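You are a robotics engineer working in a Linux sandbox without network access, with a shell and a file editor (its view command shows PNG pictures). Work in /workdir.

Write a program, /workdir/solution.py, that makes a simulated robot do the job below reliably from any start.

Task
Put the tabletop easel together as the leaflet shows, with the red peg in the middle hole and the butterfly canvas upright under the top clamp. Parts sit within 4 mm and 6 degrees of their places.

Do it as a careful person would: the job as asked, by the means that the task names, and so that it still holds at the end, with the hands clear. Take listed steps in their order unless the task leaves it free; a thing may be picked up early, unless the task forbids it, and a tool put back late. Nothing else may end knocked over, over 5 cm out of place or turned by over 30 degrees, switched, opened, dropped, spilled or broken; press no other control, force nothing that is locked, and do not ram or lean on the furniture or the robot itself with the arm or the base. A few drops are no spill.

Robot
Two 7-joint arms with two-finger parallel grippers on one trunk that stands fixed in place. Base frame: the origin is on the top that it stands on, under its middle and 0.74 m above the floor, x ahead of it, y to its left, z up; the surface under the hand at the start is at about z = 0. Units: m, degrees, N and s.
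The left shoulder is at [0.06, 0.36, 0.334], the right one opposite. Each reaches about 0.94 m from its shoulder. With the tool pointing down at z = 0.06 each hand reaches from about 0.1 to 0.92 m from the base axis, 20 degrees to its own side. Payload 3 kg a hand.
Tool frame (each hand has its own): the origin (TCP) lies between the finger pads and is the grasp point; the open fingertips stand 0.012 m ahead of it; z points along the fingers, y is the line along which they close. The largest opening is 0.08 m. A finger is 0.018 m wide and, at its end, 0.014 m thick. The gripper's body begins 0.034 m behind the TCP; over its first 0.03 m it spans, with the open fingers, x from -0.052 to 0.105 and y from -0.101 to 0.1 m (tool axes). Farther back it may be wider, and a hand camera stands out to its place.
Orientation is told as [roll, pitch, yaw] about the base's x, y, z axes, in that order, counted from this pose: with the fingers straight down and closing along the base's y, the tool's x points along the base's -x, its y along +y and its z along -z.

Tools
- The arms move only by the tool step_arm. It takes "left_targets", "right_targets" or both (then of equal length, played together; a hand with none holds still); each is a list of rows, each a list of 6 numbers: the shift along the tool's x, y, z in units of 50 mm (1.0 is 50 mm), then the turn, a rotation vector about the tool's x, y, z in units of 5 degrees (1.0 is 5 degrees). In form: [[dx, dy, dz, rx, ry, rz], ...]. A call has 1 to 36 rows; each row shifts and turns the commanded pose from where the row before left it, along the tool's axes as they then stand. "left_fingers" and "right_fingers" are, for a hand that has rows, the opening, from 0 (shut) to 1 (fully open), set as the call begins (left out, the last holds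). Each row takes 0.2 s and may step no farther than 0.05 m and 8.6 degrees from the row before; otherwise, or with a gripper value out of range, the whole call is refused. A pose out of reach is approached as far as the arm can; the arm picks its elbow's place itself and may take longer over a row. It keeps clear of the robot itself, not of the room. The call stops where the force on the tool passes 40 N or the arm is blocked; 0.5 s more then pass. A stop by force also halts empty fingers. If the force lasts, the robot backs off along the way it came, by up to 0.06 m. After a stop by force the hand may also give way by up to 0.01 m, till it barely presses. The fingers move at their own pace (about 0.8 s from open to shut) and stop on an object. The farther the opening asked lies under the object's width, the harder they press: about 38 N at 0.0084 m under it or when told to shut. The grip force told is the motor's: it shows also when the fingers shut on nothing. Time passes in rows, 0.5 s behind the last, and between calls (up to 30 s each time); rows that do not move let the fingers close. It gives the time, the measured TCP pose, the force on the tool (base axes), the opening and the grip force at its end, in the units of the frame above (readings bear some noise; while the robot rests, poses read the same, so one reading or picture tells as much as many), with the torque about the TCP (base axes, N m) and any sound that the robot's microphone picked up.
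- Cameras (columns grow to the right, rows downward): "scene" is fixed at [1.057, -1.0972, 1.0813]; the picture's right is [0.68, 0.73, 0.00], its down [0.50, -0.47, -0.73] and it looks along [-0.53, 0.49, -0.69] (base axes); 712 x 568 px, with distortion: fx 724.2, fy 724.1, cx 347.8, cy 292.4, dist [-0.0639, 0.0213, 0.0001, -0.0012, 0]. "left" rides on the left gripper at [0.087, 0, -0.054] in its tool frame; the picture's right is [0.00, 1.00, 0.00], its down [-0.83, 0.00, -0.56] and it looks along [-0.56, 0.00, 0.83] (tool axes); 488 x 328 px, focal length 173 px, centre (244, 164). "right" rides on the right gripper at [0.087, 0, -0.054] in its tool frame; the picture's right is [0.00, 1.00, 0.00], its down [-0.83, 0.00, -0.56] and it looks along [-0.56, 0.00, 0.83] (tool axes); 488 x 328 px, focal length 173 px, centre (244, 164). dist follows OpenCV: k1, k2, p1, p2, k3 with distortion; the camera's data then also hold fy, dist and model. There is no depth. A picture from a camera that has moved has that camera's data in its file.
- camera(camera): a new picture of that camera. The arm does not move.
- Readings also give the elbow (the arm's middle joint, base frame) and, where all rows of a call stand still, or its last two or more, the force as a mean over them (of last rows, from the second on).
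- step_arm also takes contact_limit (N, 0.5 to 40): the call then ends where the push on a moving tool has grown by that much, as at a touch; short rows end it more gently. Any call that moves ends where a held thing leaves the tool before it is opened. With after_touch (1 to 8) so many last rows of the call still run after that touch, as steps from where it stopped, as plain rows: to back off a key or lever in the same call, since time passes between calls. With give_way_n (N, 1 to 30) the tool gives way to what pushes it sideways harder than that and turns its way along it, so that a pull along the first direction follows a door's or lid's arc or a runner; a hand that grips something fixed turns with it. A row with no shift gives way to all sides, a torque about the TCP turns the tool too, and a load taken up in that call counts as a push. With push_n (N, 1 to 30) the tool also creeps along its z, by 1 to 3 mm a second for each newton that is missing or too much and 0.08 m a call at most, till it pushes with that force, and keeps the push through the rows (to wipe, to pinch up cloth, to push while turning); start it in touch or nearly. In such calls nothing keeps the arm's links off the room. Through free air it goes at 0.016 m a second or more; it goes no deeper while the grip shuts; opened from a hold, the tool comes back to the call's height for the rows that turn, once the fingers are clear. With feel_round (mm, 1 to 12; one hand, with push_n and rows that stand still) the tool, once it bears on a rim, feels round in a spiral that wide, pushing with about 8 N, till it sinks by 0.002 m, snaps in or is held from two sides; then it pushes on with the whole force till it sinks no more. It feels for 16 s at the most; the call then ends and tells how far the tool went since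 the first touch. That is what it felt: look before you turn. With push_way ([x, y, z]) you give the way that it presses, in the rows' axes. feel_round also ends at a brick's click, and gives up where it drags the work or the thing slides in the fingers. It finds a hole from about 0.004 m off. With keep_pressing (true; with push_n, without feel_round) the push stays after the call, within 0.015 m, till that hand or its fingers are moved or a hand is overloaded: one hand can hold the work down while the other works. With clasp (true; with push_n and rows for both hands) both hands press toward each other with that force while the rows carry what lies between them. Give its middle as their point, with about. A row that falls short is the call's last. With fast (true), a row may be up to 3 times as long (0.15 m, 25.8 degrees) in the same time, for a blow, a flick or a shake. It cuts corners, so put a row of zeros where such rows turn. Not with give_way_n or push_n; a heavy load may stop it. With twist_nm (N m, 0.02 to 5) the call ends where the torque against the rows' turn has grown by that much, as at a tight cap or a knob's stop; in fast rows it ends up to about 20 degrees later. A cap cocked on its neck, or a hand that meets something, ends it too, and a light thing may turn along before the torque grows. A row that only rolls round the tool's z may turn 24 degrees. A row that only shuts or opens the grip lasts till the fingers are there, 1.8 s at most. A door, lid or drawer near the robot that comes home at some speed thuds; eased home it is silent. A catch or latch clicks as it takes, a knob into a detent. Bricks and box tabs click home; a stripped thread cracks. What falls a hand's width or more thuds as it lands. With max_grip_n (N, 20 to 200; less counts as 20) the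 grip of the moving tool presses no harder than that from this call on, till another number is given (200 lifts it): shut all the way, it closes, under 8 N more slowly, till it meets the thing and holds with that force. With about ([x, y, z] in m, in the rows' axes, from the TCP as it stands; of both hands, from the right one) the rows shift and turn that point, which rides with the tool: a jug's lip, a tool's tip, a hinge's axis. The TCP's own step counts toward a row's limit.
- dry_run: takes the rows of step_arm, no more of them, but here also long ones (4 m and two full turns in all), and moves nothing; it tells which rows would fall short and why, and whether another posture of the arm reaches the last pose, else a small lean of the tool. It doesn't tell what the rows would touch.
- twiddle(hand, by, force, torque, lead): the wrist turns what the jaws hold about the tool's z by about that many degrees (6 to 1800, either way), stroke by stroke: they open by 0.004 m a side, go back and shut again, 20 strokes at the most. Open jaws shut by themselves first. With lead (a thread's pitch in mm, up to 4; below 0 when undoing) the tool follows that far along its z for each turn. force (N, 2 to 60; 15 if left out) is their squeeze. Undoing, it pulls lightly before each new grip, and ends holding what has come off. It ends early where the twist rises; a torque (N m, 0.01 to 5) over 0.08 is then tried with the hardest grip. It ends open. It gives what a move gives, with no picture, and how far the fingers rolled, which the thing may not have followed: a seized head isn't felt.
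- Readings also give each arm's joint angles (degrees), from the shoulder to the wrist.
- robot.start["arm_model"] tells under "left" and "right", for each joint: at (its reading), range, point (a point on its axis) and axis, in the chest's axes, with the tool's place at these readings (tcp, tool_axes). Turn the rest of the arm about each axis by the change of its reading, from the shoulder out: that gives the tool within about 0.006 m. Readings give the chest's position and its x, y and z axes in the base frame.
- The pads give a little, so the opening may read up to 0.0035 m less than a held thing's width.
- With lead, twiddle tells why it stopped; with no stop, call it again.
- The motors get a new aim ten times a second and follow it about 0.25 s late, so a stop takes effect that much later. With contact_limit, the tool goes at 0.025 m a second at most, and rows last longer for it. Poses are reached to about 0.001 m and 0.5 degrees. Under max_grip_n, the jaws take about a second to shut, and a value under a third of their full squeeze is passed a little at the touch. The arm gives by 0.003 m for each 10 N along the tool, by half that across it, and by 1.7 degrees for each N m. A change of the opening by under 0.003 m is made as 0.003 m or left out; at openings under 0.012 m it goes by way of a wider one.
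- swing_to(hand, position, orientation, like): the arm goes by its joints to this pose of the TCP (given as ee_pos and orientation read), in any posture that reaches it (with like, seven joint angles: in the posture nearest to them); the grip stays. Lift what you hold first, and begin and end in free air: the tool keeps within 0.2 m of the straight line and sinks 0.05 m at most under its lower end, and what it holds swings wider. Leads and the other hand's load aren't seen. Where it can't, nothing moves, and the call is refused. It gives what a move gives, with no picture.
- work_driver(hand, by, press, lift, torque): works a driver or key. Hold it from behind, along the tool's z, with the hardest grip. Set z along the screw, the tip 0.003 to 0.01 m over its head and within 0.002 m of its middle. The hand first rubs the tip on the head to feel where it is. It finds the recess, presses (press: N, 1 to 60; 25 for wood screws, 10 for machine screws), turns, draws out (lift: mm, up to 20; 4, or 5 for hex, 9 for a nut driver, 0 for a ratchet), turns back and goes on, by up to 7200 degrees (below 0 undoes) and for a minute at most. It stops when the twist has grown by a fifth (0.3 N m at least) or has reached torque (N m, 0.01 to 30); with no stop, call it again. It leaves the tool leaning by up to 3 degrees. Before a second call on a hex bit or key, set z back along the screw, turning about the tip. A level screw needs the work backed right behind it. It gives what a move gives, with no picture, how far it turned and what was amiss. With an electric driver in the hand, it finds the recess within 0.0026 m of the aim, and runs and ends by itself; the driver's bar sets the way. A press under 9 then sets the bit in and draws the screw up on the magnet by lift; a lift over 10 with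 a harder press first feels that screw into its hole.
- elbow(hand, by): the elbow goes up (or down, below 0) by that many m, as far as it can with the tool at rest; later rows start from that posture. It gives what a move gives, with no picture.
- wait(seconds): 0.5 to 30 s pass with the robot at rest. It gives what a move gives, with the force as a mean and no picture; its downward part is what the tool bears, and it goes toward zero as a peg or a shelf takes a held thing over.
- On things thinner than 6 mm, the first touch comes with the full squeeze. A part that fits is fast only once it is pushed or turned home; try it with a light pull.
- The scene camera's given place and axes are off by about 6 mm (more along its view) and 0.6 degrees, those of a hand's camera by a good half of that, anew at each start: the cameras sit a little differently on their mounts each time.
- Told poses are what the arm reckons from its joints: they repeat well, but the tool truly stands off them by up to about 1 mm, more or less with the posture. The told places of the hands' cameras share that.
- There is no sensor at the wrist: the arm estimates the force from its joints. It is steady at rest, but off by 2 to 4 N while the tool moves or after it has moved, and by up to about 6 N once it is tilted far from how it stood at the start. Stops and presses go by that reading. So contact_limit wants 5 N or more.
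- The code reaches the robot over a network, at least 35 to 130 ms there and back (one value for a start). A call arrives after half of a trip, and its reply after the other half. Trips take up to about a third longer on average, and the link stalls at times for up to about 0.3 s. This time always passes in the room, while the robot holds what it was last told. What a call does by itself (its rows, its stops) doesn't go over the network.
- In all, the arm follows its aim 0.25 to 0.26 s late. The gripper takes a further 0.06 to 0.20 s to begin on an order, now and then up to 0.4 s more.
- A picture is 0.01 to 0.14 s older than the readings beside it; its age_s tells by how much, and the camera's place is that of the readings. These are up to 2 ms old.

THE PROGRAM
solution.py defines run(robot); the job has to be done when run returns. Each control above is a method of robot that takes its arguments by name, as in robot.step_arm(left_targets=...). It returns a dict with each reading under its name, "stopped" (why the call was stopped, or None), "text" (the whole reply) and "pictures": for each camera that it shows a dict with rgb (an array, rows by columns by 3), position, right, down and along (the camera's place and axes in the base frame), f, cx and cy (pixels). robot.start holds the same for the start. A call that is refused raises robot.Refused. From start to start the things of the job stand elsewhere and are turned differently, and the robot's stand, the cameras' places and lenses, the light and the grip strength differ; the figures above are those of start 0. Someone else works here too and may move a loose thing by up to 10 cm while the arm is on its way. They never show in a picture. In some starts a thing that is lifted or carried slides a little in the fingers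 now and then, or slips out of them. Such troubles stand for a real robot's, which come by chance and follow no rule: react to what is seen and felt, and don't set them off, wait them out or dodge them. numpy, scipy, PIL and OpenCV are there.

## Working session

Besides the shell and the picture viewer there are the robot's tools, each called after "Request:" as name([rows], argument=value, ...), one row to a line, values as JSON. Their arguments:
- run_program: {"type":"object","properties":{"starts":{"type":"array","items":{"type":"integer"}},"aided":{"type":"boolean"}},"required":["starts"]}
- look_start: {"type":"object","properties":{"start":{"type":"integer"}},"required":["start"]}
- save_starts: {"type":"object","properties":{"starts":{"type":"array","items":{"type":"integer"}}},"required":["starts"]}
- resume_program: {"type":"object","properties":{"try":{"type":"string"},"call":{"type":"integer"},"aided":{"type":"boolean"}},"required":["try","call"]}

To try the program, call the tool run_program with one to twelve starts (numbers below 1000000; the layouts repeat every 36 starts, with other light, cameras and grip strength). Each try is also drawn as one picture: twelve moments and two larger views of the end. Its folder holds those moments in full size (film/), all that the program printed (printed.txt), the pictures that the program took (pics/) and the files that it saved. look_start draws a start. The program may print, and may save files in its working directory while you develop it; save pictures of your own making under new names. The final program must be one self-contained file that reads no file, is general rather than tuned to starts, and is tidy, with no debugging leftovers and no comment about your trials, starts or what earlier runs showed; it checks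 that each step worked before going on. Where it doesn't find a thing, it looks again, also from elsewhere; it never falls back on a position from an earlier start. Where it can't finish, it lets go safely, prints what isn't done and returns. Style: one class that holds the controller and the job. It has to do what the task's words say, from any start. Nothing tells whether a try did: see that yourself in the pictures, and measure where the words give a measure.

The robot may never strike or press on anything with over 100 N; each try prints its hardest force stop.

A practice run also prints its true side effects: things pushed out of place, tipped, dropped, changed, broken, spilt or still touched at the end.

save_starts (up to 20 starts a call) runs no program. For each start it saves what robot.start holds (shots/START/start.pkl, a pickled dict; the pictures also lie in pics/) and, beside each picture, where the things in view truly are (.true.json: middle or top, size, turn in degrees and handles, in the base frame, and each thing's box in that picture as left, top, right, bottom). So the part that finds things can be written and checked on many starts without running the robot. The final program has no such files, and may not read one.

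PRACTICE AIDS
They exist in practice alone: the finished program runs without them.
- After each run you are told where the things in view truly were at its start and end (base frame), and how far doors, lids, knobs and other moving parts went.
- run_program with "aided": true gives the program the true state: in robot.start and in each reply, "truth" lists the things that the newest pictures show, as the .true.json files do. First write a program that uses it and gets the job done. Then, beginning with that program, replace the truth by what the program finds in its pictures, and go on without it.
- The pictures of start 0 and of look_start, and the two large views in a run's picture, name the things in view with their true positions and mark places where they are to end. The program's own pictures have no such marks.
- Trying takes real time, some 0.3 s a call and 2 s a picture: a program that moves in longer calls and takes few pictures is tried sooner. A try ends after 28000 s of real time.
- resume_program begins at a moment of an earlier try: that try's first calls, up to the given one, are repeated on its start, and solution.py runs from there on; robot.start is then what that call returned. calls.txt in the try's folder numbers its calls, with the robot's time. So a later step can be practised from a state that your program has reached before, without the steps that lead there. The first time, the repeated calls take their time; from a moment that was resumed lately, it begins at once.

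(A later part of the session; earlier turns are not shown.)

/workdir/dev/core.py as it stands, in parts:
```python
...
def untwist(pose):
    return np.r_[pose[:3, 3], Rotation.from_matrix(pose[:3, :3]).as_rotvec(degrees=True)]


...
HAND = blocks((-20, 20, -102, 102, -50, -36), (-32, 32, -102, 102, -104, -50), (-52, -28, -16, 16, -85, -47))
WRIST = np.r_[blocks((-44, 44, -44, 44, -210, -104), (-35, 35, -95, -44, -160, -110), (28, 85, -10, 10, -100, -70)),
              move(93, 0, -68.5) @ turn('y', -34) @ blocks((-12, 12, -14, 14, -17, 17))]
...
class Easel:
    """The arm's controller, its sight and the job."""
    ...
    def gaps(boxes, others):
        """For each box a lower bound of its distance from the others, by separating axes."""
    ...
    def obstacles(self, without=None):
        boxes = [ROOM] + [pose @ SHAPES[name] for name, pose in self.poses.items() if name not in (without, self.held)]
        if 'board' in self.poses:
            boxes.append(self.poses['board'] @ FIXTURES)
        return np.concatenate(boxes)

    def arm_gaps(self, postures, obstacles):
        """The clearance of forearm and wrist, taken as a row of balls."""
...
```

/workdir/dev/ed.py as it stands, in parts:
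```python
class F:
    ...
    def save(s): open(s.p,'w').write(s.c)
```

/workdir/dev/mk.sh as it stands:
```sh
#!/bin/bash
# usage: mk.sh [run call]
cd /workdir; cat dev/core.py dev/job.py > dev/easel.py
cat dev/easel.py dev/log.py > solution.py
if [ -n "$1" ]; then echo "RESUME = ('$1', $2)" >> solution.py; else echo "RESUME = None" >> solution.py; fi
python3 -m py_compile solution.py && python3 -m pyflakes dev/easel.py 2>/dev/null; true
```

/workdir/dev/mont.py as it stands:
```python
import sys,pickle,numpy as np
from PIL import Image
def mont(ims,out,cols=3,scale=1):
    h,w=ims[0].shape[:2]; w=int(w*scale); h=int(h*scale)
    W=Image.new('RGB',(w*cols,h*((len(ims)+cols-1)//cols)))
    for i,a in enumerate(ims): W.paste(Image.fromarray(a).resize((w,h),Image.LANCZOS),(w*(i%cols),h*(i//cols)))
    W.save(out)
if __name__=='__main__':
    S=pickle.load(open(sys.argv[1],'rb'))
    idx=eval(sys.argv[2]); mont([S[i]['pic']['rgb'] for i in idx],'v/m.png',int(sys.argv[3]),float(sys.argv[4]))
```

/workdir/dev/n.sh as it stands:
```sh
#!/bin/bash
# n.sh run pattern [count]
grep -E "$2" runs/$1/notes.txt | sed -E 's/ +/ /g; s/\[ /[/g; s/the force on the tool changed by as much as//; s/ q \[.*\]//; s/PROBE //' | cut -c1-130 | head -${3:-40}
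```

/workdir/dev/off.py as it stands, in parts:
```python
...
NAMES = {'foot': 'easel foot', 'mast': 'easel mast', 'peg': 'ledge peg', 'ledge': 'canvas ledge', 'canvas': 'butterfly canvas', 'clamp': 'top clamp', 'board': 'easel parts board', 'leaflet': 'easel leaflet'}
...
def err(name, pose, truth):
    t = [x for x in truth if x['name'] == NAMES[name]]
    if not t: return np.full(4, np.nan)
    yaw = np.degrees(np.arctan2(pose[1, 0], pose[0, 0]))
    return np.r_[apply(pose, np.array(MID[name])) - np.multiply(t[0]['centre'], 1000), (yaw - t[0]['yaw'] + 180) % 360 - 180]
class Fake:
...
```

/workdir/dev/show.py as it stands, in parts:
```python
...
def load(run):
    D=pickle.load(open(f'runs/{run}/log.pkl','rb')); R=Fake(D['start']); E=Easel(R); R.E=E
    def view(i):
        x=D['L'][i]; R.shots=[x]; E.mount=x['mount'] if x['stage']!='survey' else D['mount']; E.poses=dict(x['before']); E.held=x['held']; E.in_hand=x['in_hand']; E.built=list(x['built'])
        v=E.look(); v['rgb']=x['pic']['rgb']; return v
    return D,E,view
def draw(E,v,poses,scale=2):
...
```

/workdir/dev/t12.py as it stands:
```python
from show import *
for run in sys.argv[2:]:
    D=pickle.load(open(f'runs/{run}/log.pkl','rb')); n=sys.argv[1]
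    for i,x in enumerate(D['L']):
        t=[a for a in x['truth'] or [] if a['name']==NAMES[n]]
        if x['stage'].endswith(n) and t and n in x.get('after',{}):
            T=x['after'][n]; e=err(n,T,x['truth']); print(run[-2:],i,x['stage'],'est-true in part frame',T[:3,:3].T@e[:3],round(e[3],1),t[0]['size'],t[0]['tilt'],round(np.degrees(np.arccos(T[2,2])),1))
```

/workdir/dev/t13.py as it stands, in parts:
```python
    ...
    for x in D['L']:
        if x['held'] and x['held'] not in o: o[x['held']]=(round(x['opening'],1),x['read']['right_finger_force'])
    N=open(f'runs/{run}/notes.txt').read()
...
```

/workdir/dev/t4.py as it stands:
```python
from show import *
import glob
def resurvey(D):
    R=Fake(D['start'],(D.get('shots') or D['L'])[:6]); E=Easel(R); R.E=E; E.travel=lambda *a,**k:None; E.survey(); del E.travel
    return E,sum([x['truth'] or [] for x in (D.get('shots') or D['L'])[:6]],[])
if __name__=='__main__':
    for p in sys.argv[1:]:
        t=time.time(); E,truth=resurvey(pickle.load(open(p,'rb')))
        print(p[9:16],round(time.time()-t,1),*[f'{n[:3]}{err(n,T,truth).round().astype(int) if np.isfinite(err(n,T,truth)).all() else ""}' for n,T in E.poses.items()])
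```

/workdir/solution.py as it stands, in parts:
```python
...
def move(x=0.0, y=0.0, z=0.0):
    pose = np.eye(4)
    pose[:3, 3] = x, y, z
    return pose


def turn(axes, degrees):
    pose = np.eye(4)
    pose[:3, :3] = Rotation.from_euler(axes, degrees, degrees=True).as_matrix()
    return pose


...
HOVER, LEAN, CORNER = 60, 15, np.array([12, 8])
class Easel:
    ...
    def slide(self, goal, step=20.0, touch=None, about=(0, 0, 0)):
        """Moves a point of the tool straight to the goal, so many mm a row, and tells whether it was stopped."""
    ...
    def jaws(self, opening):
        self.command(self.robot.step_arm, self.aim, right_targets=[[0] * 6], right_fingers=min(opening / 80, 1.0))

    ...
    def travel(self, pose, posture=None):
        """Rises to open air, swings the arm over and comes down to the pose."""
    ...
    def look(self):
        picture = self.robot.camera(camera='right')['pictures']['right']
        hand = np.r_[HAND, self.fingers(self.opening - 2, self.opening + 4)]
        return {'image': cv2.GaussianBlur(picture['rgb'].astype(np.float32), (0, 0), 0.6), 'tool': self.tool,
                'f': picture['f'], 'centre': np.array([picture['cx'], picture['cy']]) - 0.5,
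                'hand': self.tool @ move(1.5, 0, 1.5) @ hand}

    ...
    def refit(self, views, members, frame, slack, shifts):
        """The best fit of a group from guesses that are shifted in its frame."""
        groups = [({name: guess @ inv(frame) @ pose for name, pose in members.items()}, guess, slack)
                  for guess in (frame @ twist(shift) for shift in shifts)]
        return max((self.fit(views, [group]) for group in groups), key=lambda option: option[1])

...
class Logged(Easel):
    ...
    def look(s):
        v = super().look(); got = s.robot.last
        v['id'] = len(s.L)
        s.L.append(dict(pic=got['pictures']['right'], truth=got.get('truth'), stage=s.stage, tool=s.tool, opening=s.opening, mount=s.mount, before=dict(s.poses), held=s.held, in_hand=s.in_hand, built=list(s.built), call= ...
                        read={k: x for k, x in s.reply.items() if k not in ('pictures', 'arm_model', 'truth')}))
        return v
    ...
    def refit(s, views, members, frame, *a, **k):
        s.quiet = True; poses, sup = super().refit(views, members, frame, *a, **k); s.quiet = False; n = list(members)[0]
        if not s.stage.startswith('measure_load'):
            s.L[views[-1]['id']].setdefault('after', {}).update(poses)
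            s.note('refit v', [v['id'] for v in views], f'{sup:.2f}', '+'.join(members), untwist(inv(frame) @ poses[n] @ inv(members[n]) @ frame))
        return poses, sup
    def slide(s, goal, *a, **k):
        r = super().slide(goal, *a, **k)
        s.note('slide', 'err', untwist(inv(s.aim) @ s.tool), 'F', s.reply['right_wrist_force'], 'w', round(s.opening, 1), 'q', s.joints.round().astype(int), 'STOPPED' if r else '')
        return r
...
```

```bash
cd /workdir && python3 dev/show.py 020_start50 "[8,9]" 2 1.4; grep -h "foot\] grip" runs/0{18,20}_start*/notes.txt | sed -E 's/ +/ /g' | cut -c1-60 | tr '\n' ';'; echo; sed -n '26,36p' runs/020_start50/calls.txt | tr '\n' ' '; cat > dev/t16.py <<'E'
from show import *
# true displacement in hand, per first held view
for run in sys.argv[1:]:
    D=pickle.load(open(f'runs/{run}/log.pkl','rb')); out=[]; seen=None
    for x in D['L']:
        n=x['held']
        if n and n!=seen and x['truth']:
            T=x['tool']@x['in_hand']; e=err(n,T,x['truth']); t=[a for a in x['truth'] if a['name']==NAMES[n]]
            if t:
                tl=np.degrees(np.arccos(abs(T[2,1 if n=='peg' else 2]))); out.append(f"{n[:3]}{(-e[:3]).round().astype(int)}{t[0]['tilt']-tl:.0f}".replace('[ ','[').replace('  ',' '))
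                F=x['read']['right_finger_force']
        seen=n
    if out: print(run[-2:],F,*out)
E
python3 dev/t16.py 018_start4{0,1,4,5} 020_start{48,50,52,53,54,55,56,57,58,59}
```

```text
[18 take foot] grip [ 0. 26. 54. -6. -134. 14.] 40 62 [-17. ;[18 take foot] grip [ 0. 26. 54. 103. -103. 39.] 56 78 [-31.;[18 take foot] grip [ 0. 26. 54. 163. 5. 44.] 40 62 [-37. 1.;[30 take foot] grip [ 0. 26. 54. 156. 7. 65.] 40 62 [-44. 6.;[18 take foot] grip [ 0. 26. 54. 114. -114. 24.] 56 78 [-34.;[18 take foot] grip [ 0. 26. 54. 114. -114. 24.] 56 78 [-34.;[18 take foot] grip [ 0. 26. 54. -4. -149. 16.] 40 62 [-25. ;[18 take foot] grip [ 0. 26. 54. -2. -167. 18.] 40 62 [-30. ;[18 take foot] grip [ 0. 26. 54. -6. -134. 14.] 40 62 [-18. ;[18 take foot] grip [ 0. 26. 54. 156. 7. 65.] 40 62 [-42. 4.;[18 take foot] grip [ 0. 26. 54. -2. -167. 18.] 40 62 [-26. ;[17 take foot] grip [ 0. 26. 54. 167. 2. 18.] 40 62 [-27. 2.;[18 take foot] grip [ 0. 26. 54. 156. 7. 65.] 40 62 [-38. 8.;[18 take foot] grip [ 0. 26. 54. -4. -149. 16.] 40 62 [-26. ;[18 take foot] grip [ 0. 26. 54. -6. -134. 14.] 40 62 [-11. ;
26 45.1 s camera 27 48.8 s step_arm 28 50.5 s step_arm 29 51.3 s step_arm 30 52.2 s swing_to 31 53.8 s swing_to 32 55.2 s swing_to 33 56.3 s swing_to 34 57.2 s step_arm 35 57.3 s camera 36 61.3 s step_arm 40 22.6 foo[0 0 0]-0 mas[-1 1 -2]-0 peg[-1 -1 -1]-1 led[-1 0 -2]0
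41 30.5 foo[0 0 2]-0 mas[0 -1 -1]0 peg[0 -1 0]-1 led[0 -1 1]-0 can[0 -1 1]-0 cla[0 -1 1]0
44 33.7 foo[0 0 0]-0 mas[0 1 -1]-0 peg[0 -1 0]0 led[0 0 0]-0 can[1 0 1]-0 cla[0 0 -1]-1
45 42.9 foo[0 1 -1]-0 mas[-1 1 -3]1 peg[0 0 -1]0 led[0 0 0]-0 can[1 0 -1]0 cla[2 1 -2]-1
48 38.1 foo[0 1 1]-0 mas[0 1 -1]-1 peg[-3 -2 -3]-1
50 28.9 foo[-1  5 -20]-0
52 29.0 foo[0 0 1]-0 mas[0 1 0]-0 peg[0 0 1]0 led[0 -1 0]0 can[0 0 1]-0 cla[0 -1 2]-2
53 27.3 foo[0 1 0]-0 mas[-1 2 -2]-0 peg[0 0 0]1 led[0 0 -1]-0 can[0 1 -1]-1 cla[0 0 -1]-0
54 22.6 foo[1 0 0]-0 mas[0 -1 -1]-0 peg[-2 0 -2]-2
55 22.0 foo[0 0 0]-0 mas[0 2 -2]-0 peg[-1 0 0]0 led[0 0 0]-1 can[1 0 0]-0 cla[0 1 -1]1
56 39.7 foo[-1 0 0]-0 mas[1 -1 1]-0 peg[-1 2 1]-1 led[-1 0 -1]1 can[0 0 0]-0 cla[-1 -2 -1]-1
57 29.0 foo[ 0  4 -19]-0 mas[1 0 0]0 peg[1 1 0]-0 led[1 0 1]-0 can[1 0 0]-0 cla[0 0 0]-1
58 37.2 foo[-1  4 -20]-0
59 35.6 foo[1 0 0]-0 mas[-1 0 -1]1 peg[0 -1 0]-1 led[0 -1 0]-1 can[1 -1 0]-0 cla[0 0 -1]-1
```

View /workdir/v/m.png

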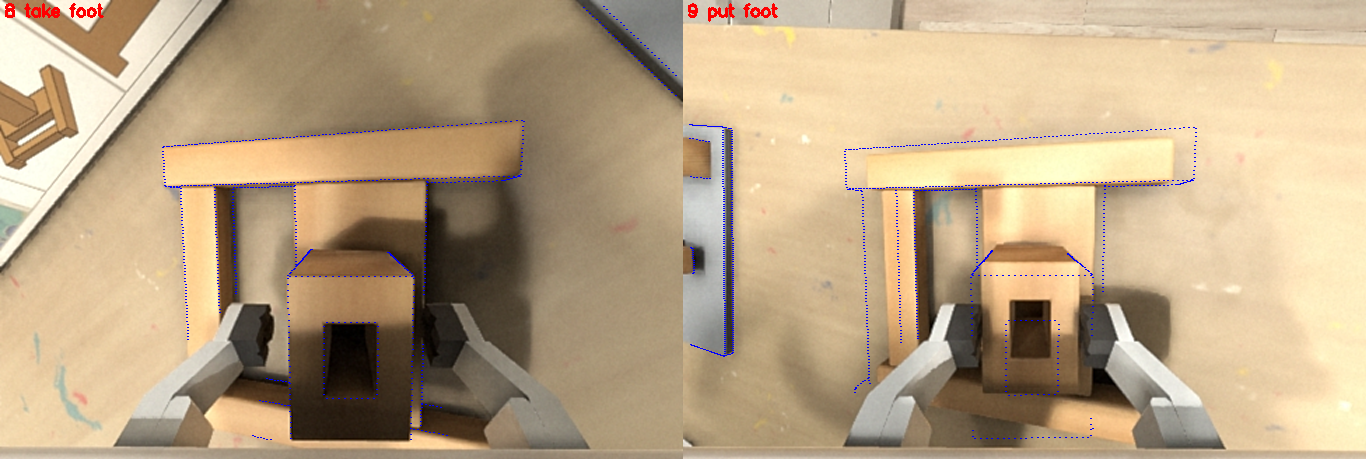

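```bash
cd /workdir && dev/n.sh 020_start56 "(put|check) ledge" 24 | grep -v "slide err"; dev/n.sh 020_start48 "take peg.*(fit v .*,|grip)|measure_load|put peg.*(fit|tip)" 22 | tail -17;  dev/n.sh 020_start54 "take peg.*(fit v .*,|grip)|measure_load|put peg.*(fit|tip)" 32 | tail -18; python3 dev/t12.py peg 020_start48 020_start54 | grep take | cut -c1-70
```

```text
[118 put ledge] BEGIN
[124 put ledge] fit v [31] 0.46 foot+mast+peg [3.2 -0. -0. 0. 0. -1.4]
[124 put ledge] refit v [31] 0.55 foot+mast+peg [-0.4 -10.7 0. 0. 0. -0.8]
[124 put ledge] fit v [31] 0.20 mast+peg [-0. 0. -0. 0.2 0.5 0.2]
[126 put ledge] STOP row 3 :  [1.1, 0.5, -0.8] w 31.6 39.4 at [445. -738. 337.] t 227.1
[126 put ledge] lower 185.5 [-0.1 0.4 196.8] True
[127 put ledge] STOP row 4 :  [0.9, -1.3, -2.0] w 31.6 39.7 at [445. -738. 337.] t 228.5
[127 put ledge] lower 185.5 [-0.1 -0.3 195.8] True
[128 put ledge] lower 185.5 [-0.8 0.2 190.4] False
[130 put ledge] lower 5 [-1. 1.5 3.1] False
[131 put ledge] lower -2.5 [-0.8 1. -3.3] False
[134 check ledge] fit v [32] 0.31 foot+mast+peg [1.4 4.8 -0. 0.1 0. 0.3]
[134 check ledge] refit v [32] 0.68 foot+mast+peg [1.4 10. -0.4 0.1 -0. 0.5]
[134 check ledge] fit v [32] 0.59 mast+peg [0. -0. -0. 0.1 -0.1 -0.1]
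[134 check ledge] fit v [32] 0.17 ledge [0.7 0.4 2. -0.8 0.7 0.8]
[134 check ledge] misplacement 0.63 0.17
[72 take peg] fit v [16, 17] 0.61 peg [-0.2 -0.1 0.5 0. -0. 1.6]
[74 take peg] fit v [16, 17, 18] 0.65 peg [0.3 -0.1 1. -0. -0. 1.8]
[83 measure_load] load 0.28 0.52
[83 measure_load] slid [1.4 -0.2 1.4 0.1 6.5 0.1]
[83 put peg] fit v [19] 0.68 foot+mast [0.1 -0.8 0.1 -0. -0.1 0.1]
[83 put peg] fit v [19] 0.88 mast [0.1 -0. 0. -0.6 0.2 -0.3]
[85 put peg] fit v [20] 0.64 mast [0.1 -0. 0.1 0. 0. 0. ]
[88 put peg] fit v [21] 0.52 foot+mast [-0.4 -0.6 0.5 0.5 -0. -0.2]
[88 put peg] tip [0.7 7.5 -0. ] 0.52
[90 put peg] fit v [22] 0.36 foot+mast [0.1 -0.6 1.5 0.5 -0.1 -0.5]
[90 put peg] tip [0.7 16.9 2.4] 0.36
[95 measure_load] load 0.39 0.67
[95 measure_load] slid [0.2 -0.3 1. 0. -0.1 -0. ]
[95 put peg] fit v [24] 0.69 foot+mast [0.2 2. 0. -0. -0.1 1.4]
[95 put peg] refit v [24] 0.70 foot+mast [0.3 2.1 -0. -0. -0.1 1.4]
[95 put peg] fit v [24] 0.89 mast [0. -0. 0. 0. -0. -0.]
[97 put peg] fit v [25] 0.64 mast [0.1 -0. 0.1 0. 0. 0. ]
[34 measure_load] load 0.58 0.61
[34 measure_load] slid [-0.4 -0.3 0.4 0.1 0.5 -0. ]
[58 measure_load] load 0.77 0.74
[58 measure_load] slid [0.1 -0.4 0.3 0.1 -0.2 -0.1]
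[70 measure_load] load 0.73 0.75
[70 measure_load] slid [0.2 0. -0.3 -0.3 0.5 0.2]
[80 take peg] grip [0. -16. 8. -116. 116. 21.] 17 39 [21. 15. 12. 141. 11. 42. -157.]
[88 take peg] fit v [18, 19] 0.63 peg [-1.4 -0.1 -0.6 0. -0. 2.2]
[90 take peg] fit v [18, 19, 20] 0.63 peg [-0.4 -0. 0.5 0. -0. 2.5]
[99 measure_load] load 0.22 0.63
[99 measure_load] slid [-0.8 -0.4 4.9 0. -3.8 -0.1]
[99 put peg] fit v [21] 0.68 foot+mast [3.7 1.1 -0.1 -0.3 -0.6 -0.6]
[99 put peg] fit v [21] 0.87 mast [0. -0. -0. -0.1 -0. 0.6]
[101 put peg] fit v [22] 0.59 mast [-0.2 -0. 0.5 0. 0. -0. ]
[104 put peg] fit v [23] 0.59 foot+mast [1.7 2. 0.8 -0.7 0.3 1. ]
[104 put peg] tip [-0.2 3.1 0.2] 0.59
48 16 take peg est-true in part frame [ 0.4  1.2 -0.7] -0.2 [0.017, 0.
48 17 take peg est-true in part frame [0.3 0.1 0.4] -0.5 [0.017, 0.017
48 18 take peg est-true in part frame [ 0.4 -0.3  0.9] -0.3 [0.017, 0.
54 18 take peg est-true in part frame [ 0.7  2.  -1.1] -0.0 [0.017, 0.
54 19 take peg est-true in part frame [ 0.5  1.8 -1. ] -0.1 [0.017, 0.
54 20 take peg est-true in part frame [0.5 0.8 0.1] 0.3 [0.017, 0.017,
```

```bash
cd /workdir && python3 - <<'E'
import sys; sys.path.insert(0,'dev')
from show import *
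ims=[]
for run,ids in (('020_start48',(18,19)),('020_start54',(20,21))):
    D,E,view=load(run)
    for i in ids:
        v=view(i); x=D['L'][i]; T=x['tool']@x['in_hand'] if x['held'] else x['after']['peg']
        ims.append(np.ascontiguousarray(draw(E,v,{'peg':T},4)[190*4:280*4,200*4:288*4]))
D,E,view=load('020_start56'); v=view(31); x=D['L'][31]; P={**x['before'],'ledge':x['tool']@x['in_hand']}; P.pop('leaflet')
big=draw(E,v,P,2)
top=np.concatenate(ims,1); out=np.zeros((top.shape[0]+big.shape[0],top.shape[1],3),np.uint8); out[:top.shape[0]]=top; out[top.shape[0]:,:big.shape[1]]=big
from PIL import Image; Image.fromarray(out).save('v/m.png')
E
```

```text
(no output)
```

View /workdir/v/m.png

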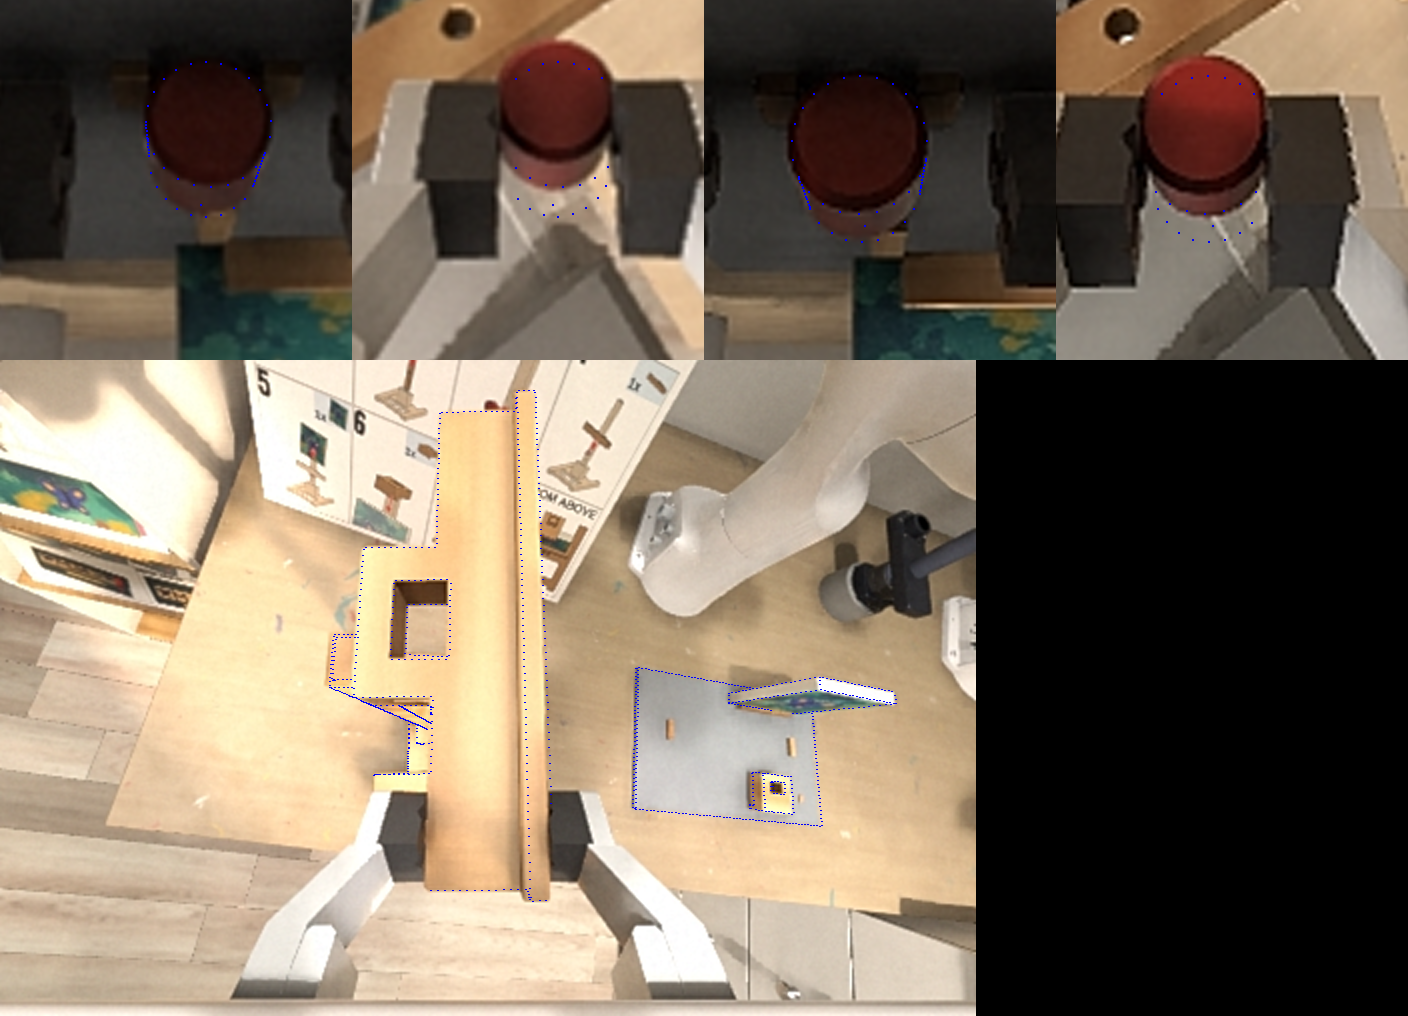

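```bash
cd /workdir && sed -n '/def moving/,/def travel/p;/def jaws/,/def travel/p' dev/core.py | head -60; python3 - <<'E'
import sys; sys.path.insert(0,'dev')
from show import *
D=pickle.load(open('runs/020_start49/log.pkl','rb')); E=Easel(Fake(D['start'])); print(E.joints,untwist(E.tool)); ob=E.obstacles(); print(E.arm_gaps(E.joints[None],ob), E.gaps(E.tool@np.r_[HAND,WRIST],ob))
for r in ('020_start50','020_start48','020_start52'):
    D=pickle.load(open(f'runs/{r}/log.pkl','rb')); E=Easel(Fake(D['start'])); print(E.joints,untwist(E.tool))
E
python3 dev/t4.py runs/020_start51/log.pkl 2>&1 | tail -1; python3 dev/show.py 020_start51 "[3,4,5]" 3 0.95
```

```text
    def jaws(self, opening):
        self.command(self.robot.step_arm, self.aim, right_targets=[[0] * 6], right_fingers=min(opening / 80, 1.0))

    def hand_gaps(self, tools, obstacles):
        """The clearance of the hand and its load at each tool pose."""
        body = [HAND, WRIST, self.fingers(self.opening, self.opening)]
        if self.held:
            body.append(self.in_hand @ SHAPES[self.held])
        return self.gaps(np.array(tools)[:, None] @ np.concatenate(body), obstacles).min(1)

    def open_air(self, pose, obstacles):
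        """The lowest pose straight above this one where the hand and its load have room to swing."""
        poses = [move(z=rise) @ pose for rise in range(0, 220, 10)]
        gaps = self.hand_gaps(poses, obstacles)
        passable = np.minimum.accumulate(gaps) > min(gaps[0], 4) - 1
        return poses[np.argmax(np.minimum(gaps, 25) * passable)]

    def route(self, ends, obstacles):
        """Postures that lead clear of everything from one posture to another, by a detour if need be."""
        random = np.random.default_rng(0)
        best = (-np.inf, None)
        for trial in range(80):
            stops = list(ends)
            for share in ((0.5,), (0.05, 0.95), (0.3,), (0.7,))[trial % 4] if trial else ():
                between = ends[:1] + share * (ends[1] - ends[0])
                shift = random.uniform((-40, -120, 30), (160, 120, 260)) * min(1, 0.2 + trial / 20)
                stops.insert(-1, self.inverse(move(*shift) @ self.forward(between)[0][0], between, 20)[0][0])
            postures = np.concatenate([np.linspace(a, b, int(np.abs(b - a).max() / 3) + 2) for a, b in zip(stops, stops[1:])])
            gaps = np.minimum(self.hand_gaps(self.forward(postures)[0], obstacles), self.arm_gaps(postures, obstacles) + 20)
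            wanted = np.minimum(25 if self.held == 'foot' else 45, 18 + np.abs(postures[:, None] - ends).max(2).min(1))
            best = max(best, ((gaps / wanted).min(), stops), key=lambda option: option[0])
            if best[0] >= 1 - trial / 150:
                return best[1]
        raise RuntimeError('no clear way was found')

    def travel(self, pose, posture=None):
[  2.8 -53.3  -8.4 160.6  -7.1  72.6  -0.1] [ 335.2 -393.7  344.4    0.   180.     0. ]
[-13.7] [180.4 194.4 223.2 248.4 254.4 214.4 192.1]
[-25.3 -34.9   4.1 160.8   2.9  54.1 -23.6] [ 371.7 -481.7  274.8    0.   180.     0. ]
[-21.2 -23.5   0.4 144.2   0.2  59.3 -20.9] [ 443.2 -504.8  324.3    0.   180.     0. ]
[-20.9 -37.5   4.9 161.5   3.6  56.  -19. ] [ 372.9 -450.6  281.1    0.   180.     0. ]
KeyError: 'canvas'
```

View /workdir/v/m.png

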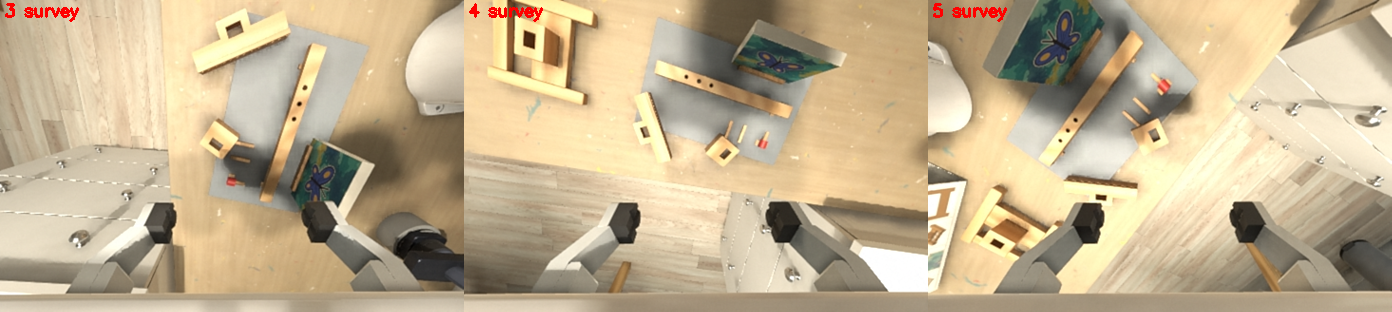

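```bash
cd /workdir && cat > dev/x3.py <<'E'

def _build(s):
    s.setbacks = 0
    def tr(): 
        s.look(); return [(*np.multiply(a['centre'],1000).round().astype(int).tolist(),a['tilt'],round(s.opening,1),s.reply['right_finger_force']) for a in s.L[-1]['truth'] if 'butter' in a['name']]
    home = s.poses['canvas']
    for x, z, tilt in ((54, 122, 42), (0, 110, 20), (0, 110, 20)):
        g = move(x, 0, z); g[:3, :3] = np.c_[-X, np.cross(-Z, -X), -Z]; g = g @ turn('y', tilt)
        s.jaws(39)
        if x == 54: s.travel(move(z=HOVER) @ home @ g)
        s.slide(move(z=30) @ home @ g, 10)
        s.slide(home @ g, 4); out = []
        s.jaws(0); s.slide(move(z=20) @ s.aim, 10)
        for k in range(9):
            s.slide(move(z=6) @ s.aim, 10); out += tr()
            if s.opening < 5: break
        print(x, z, *out)
        if s.opening > 5: s.slide(home @ g, 5, 8)
        s.jaws(39)
        s.slide(move(z=40) @ home @ g, 10)
        P, sup = s.refit([s.look()], {'canvas': home}, home, (5, 5, 1, 1, 1, 3), [(d, 0, 0, 0, 0, 0) for d in range(-30, 31, 6)]); home = P['canvas']; s.poses.update(P)
        if sup < 0.5: print('lost', tr()); return
Logged.build = _build
E
dev/mk.sh 018_start40 124 && cat dev/x3.py >> solution.py
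```

```text
(no output)
```

Request:
resume_program(try="018_start40", call=124, aided=true)

```text
start 40: the program ran to its end; ended at 246 s after 86 calls; force stops 0; side effects: none; picture: runs/021_start40/film.png
truly, at the start (base frame, m): easel foot middle [0.279, -0.574, 0.035], turned 27.0 degrees; easel mast middle [0.292, -0.161, 0.021], turned -177.0 degrees; ledge peg middle [0.355, -0.038, 0.015], turned 93.0 degrees; canvas ledge middle [0.415, -0.31, 0.019], turned -49.0 degrees; butterfly canvas middle [0.224, -0.104, 0.071], turned 93.0 degrees; top clamp middle [0.41, -0.131, 0.017], turned 42.0 degrees; easel parts board middle [0.307, -0.16, 0.01], turned 93.0 degrees
truly, at the end (base frame, m): easel foot middle [0.348, -0.691, 0.035], turned -170.0 degrees; easel mast middle [0.357, -0.742, 0.169], turned -170.0 degrees; canvas ledge middle [0.354, -0.726, 0.135], turned -170.0 degrees; butterfly canvas middle [0.225, -0.105, 0.071], turned 93.0 degrees; top clamp middle [0.41, -0.131, 0.017], turned 42.0 degrees; easel parts board middle [0.307, -0.16, 0.01], turned 93.0 degrees
54 122 (225, -104, 97, 0, 16.8, 22.8) (225, -104, 103, 0, 16.8, 21.7) (225, -104, 109, 0, 16.8, 22.0) (224, -104, 115, 0, 16.8, 21.4) (225, -104, 121, 0, 16.8, 22.1) (225, -104, 127, 0, 16.8, 22.1) (224, -104, 133, 0, 16.8, 21.9) (225, -104, 139, 0, 16.8, 21.5) (225, -104, 145, 0, 16.8, 22.3)
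0 110 (224, -104, 97, 0, 16.8, 22.0) (225, -104, 103, 0, 16.8, 22.0) (225, -104, 110, 0, 16.8, 22.2) (225, -104, 115, 0, 16.8, 21.9) (225, -104, 121, 0, 16.8, 22.2) (225, -104, 128, 0, 16.8, 21.7) (225, -104, 134, 0, 16.8, 21.8) (225, -105, 139, 0, 16.8, 22.1) (225, -104, 145, 0, 16.8, 22.1)
0 110 (225, -105, 97, 1, 16.8, 21.7) (224, -104, 103, 1, 16.8, 22.1) (224, -105, 109, 1, 16.8, 22.6) (225, -104, 115, 1, 16.8, 22.1) (225, -104, 121, 1, 16.8, 21.9) (225, -105, 127, 1, 16.8, 21.9) (225, -105, 133, 1, 16.8, 21.6) (225, -104, 139, 0, 16.8, 21.6) (224, -104, 145, 1, 16.8, 21.6)
built 4 cpu 2
```

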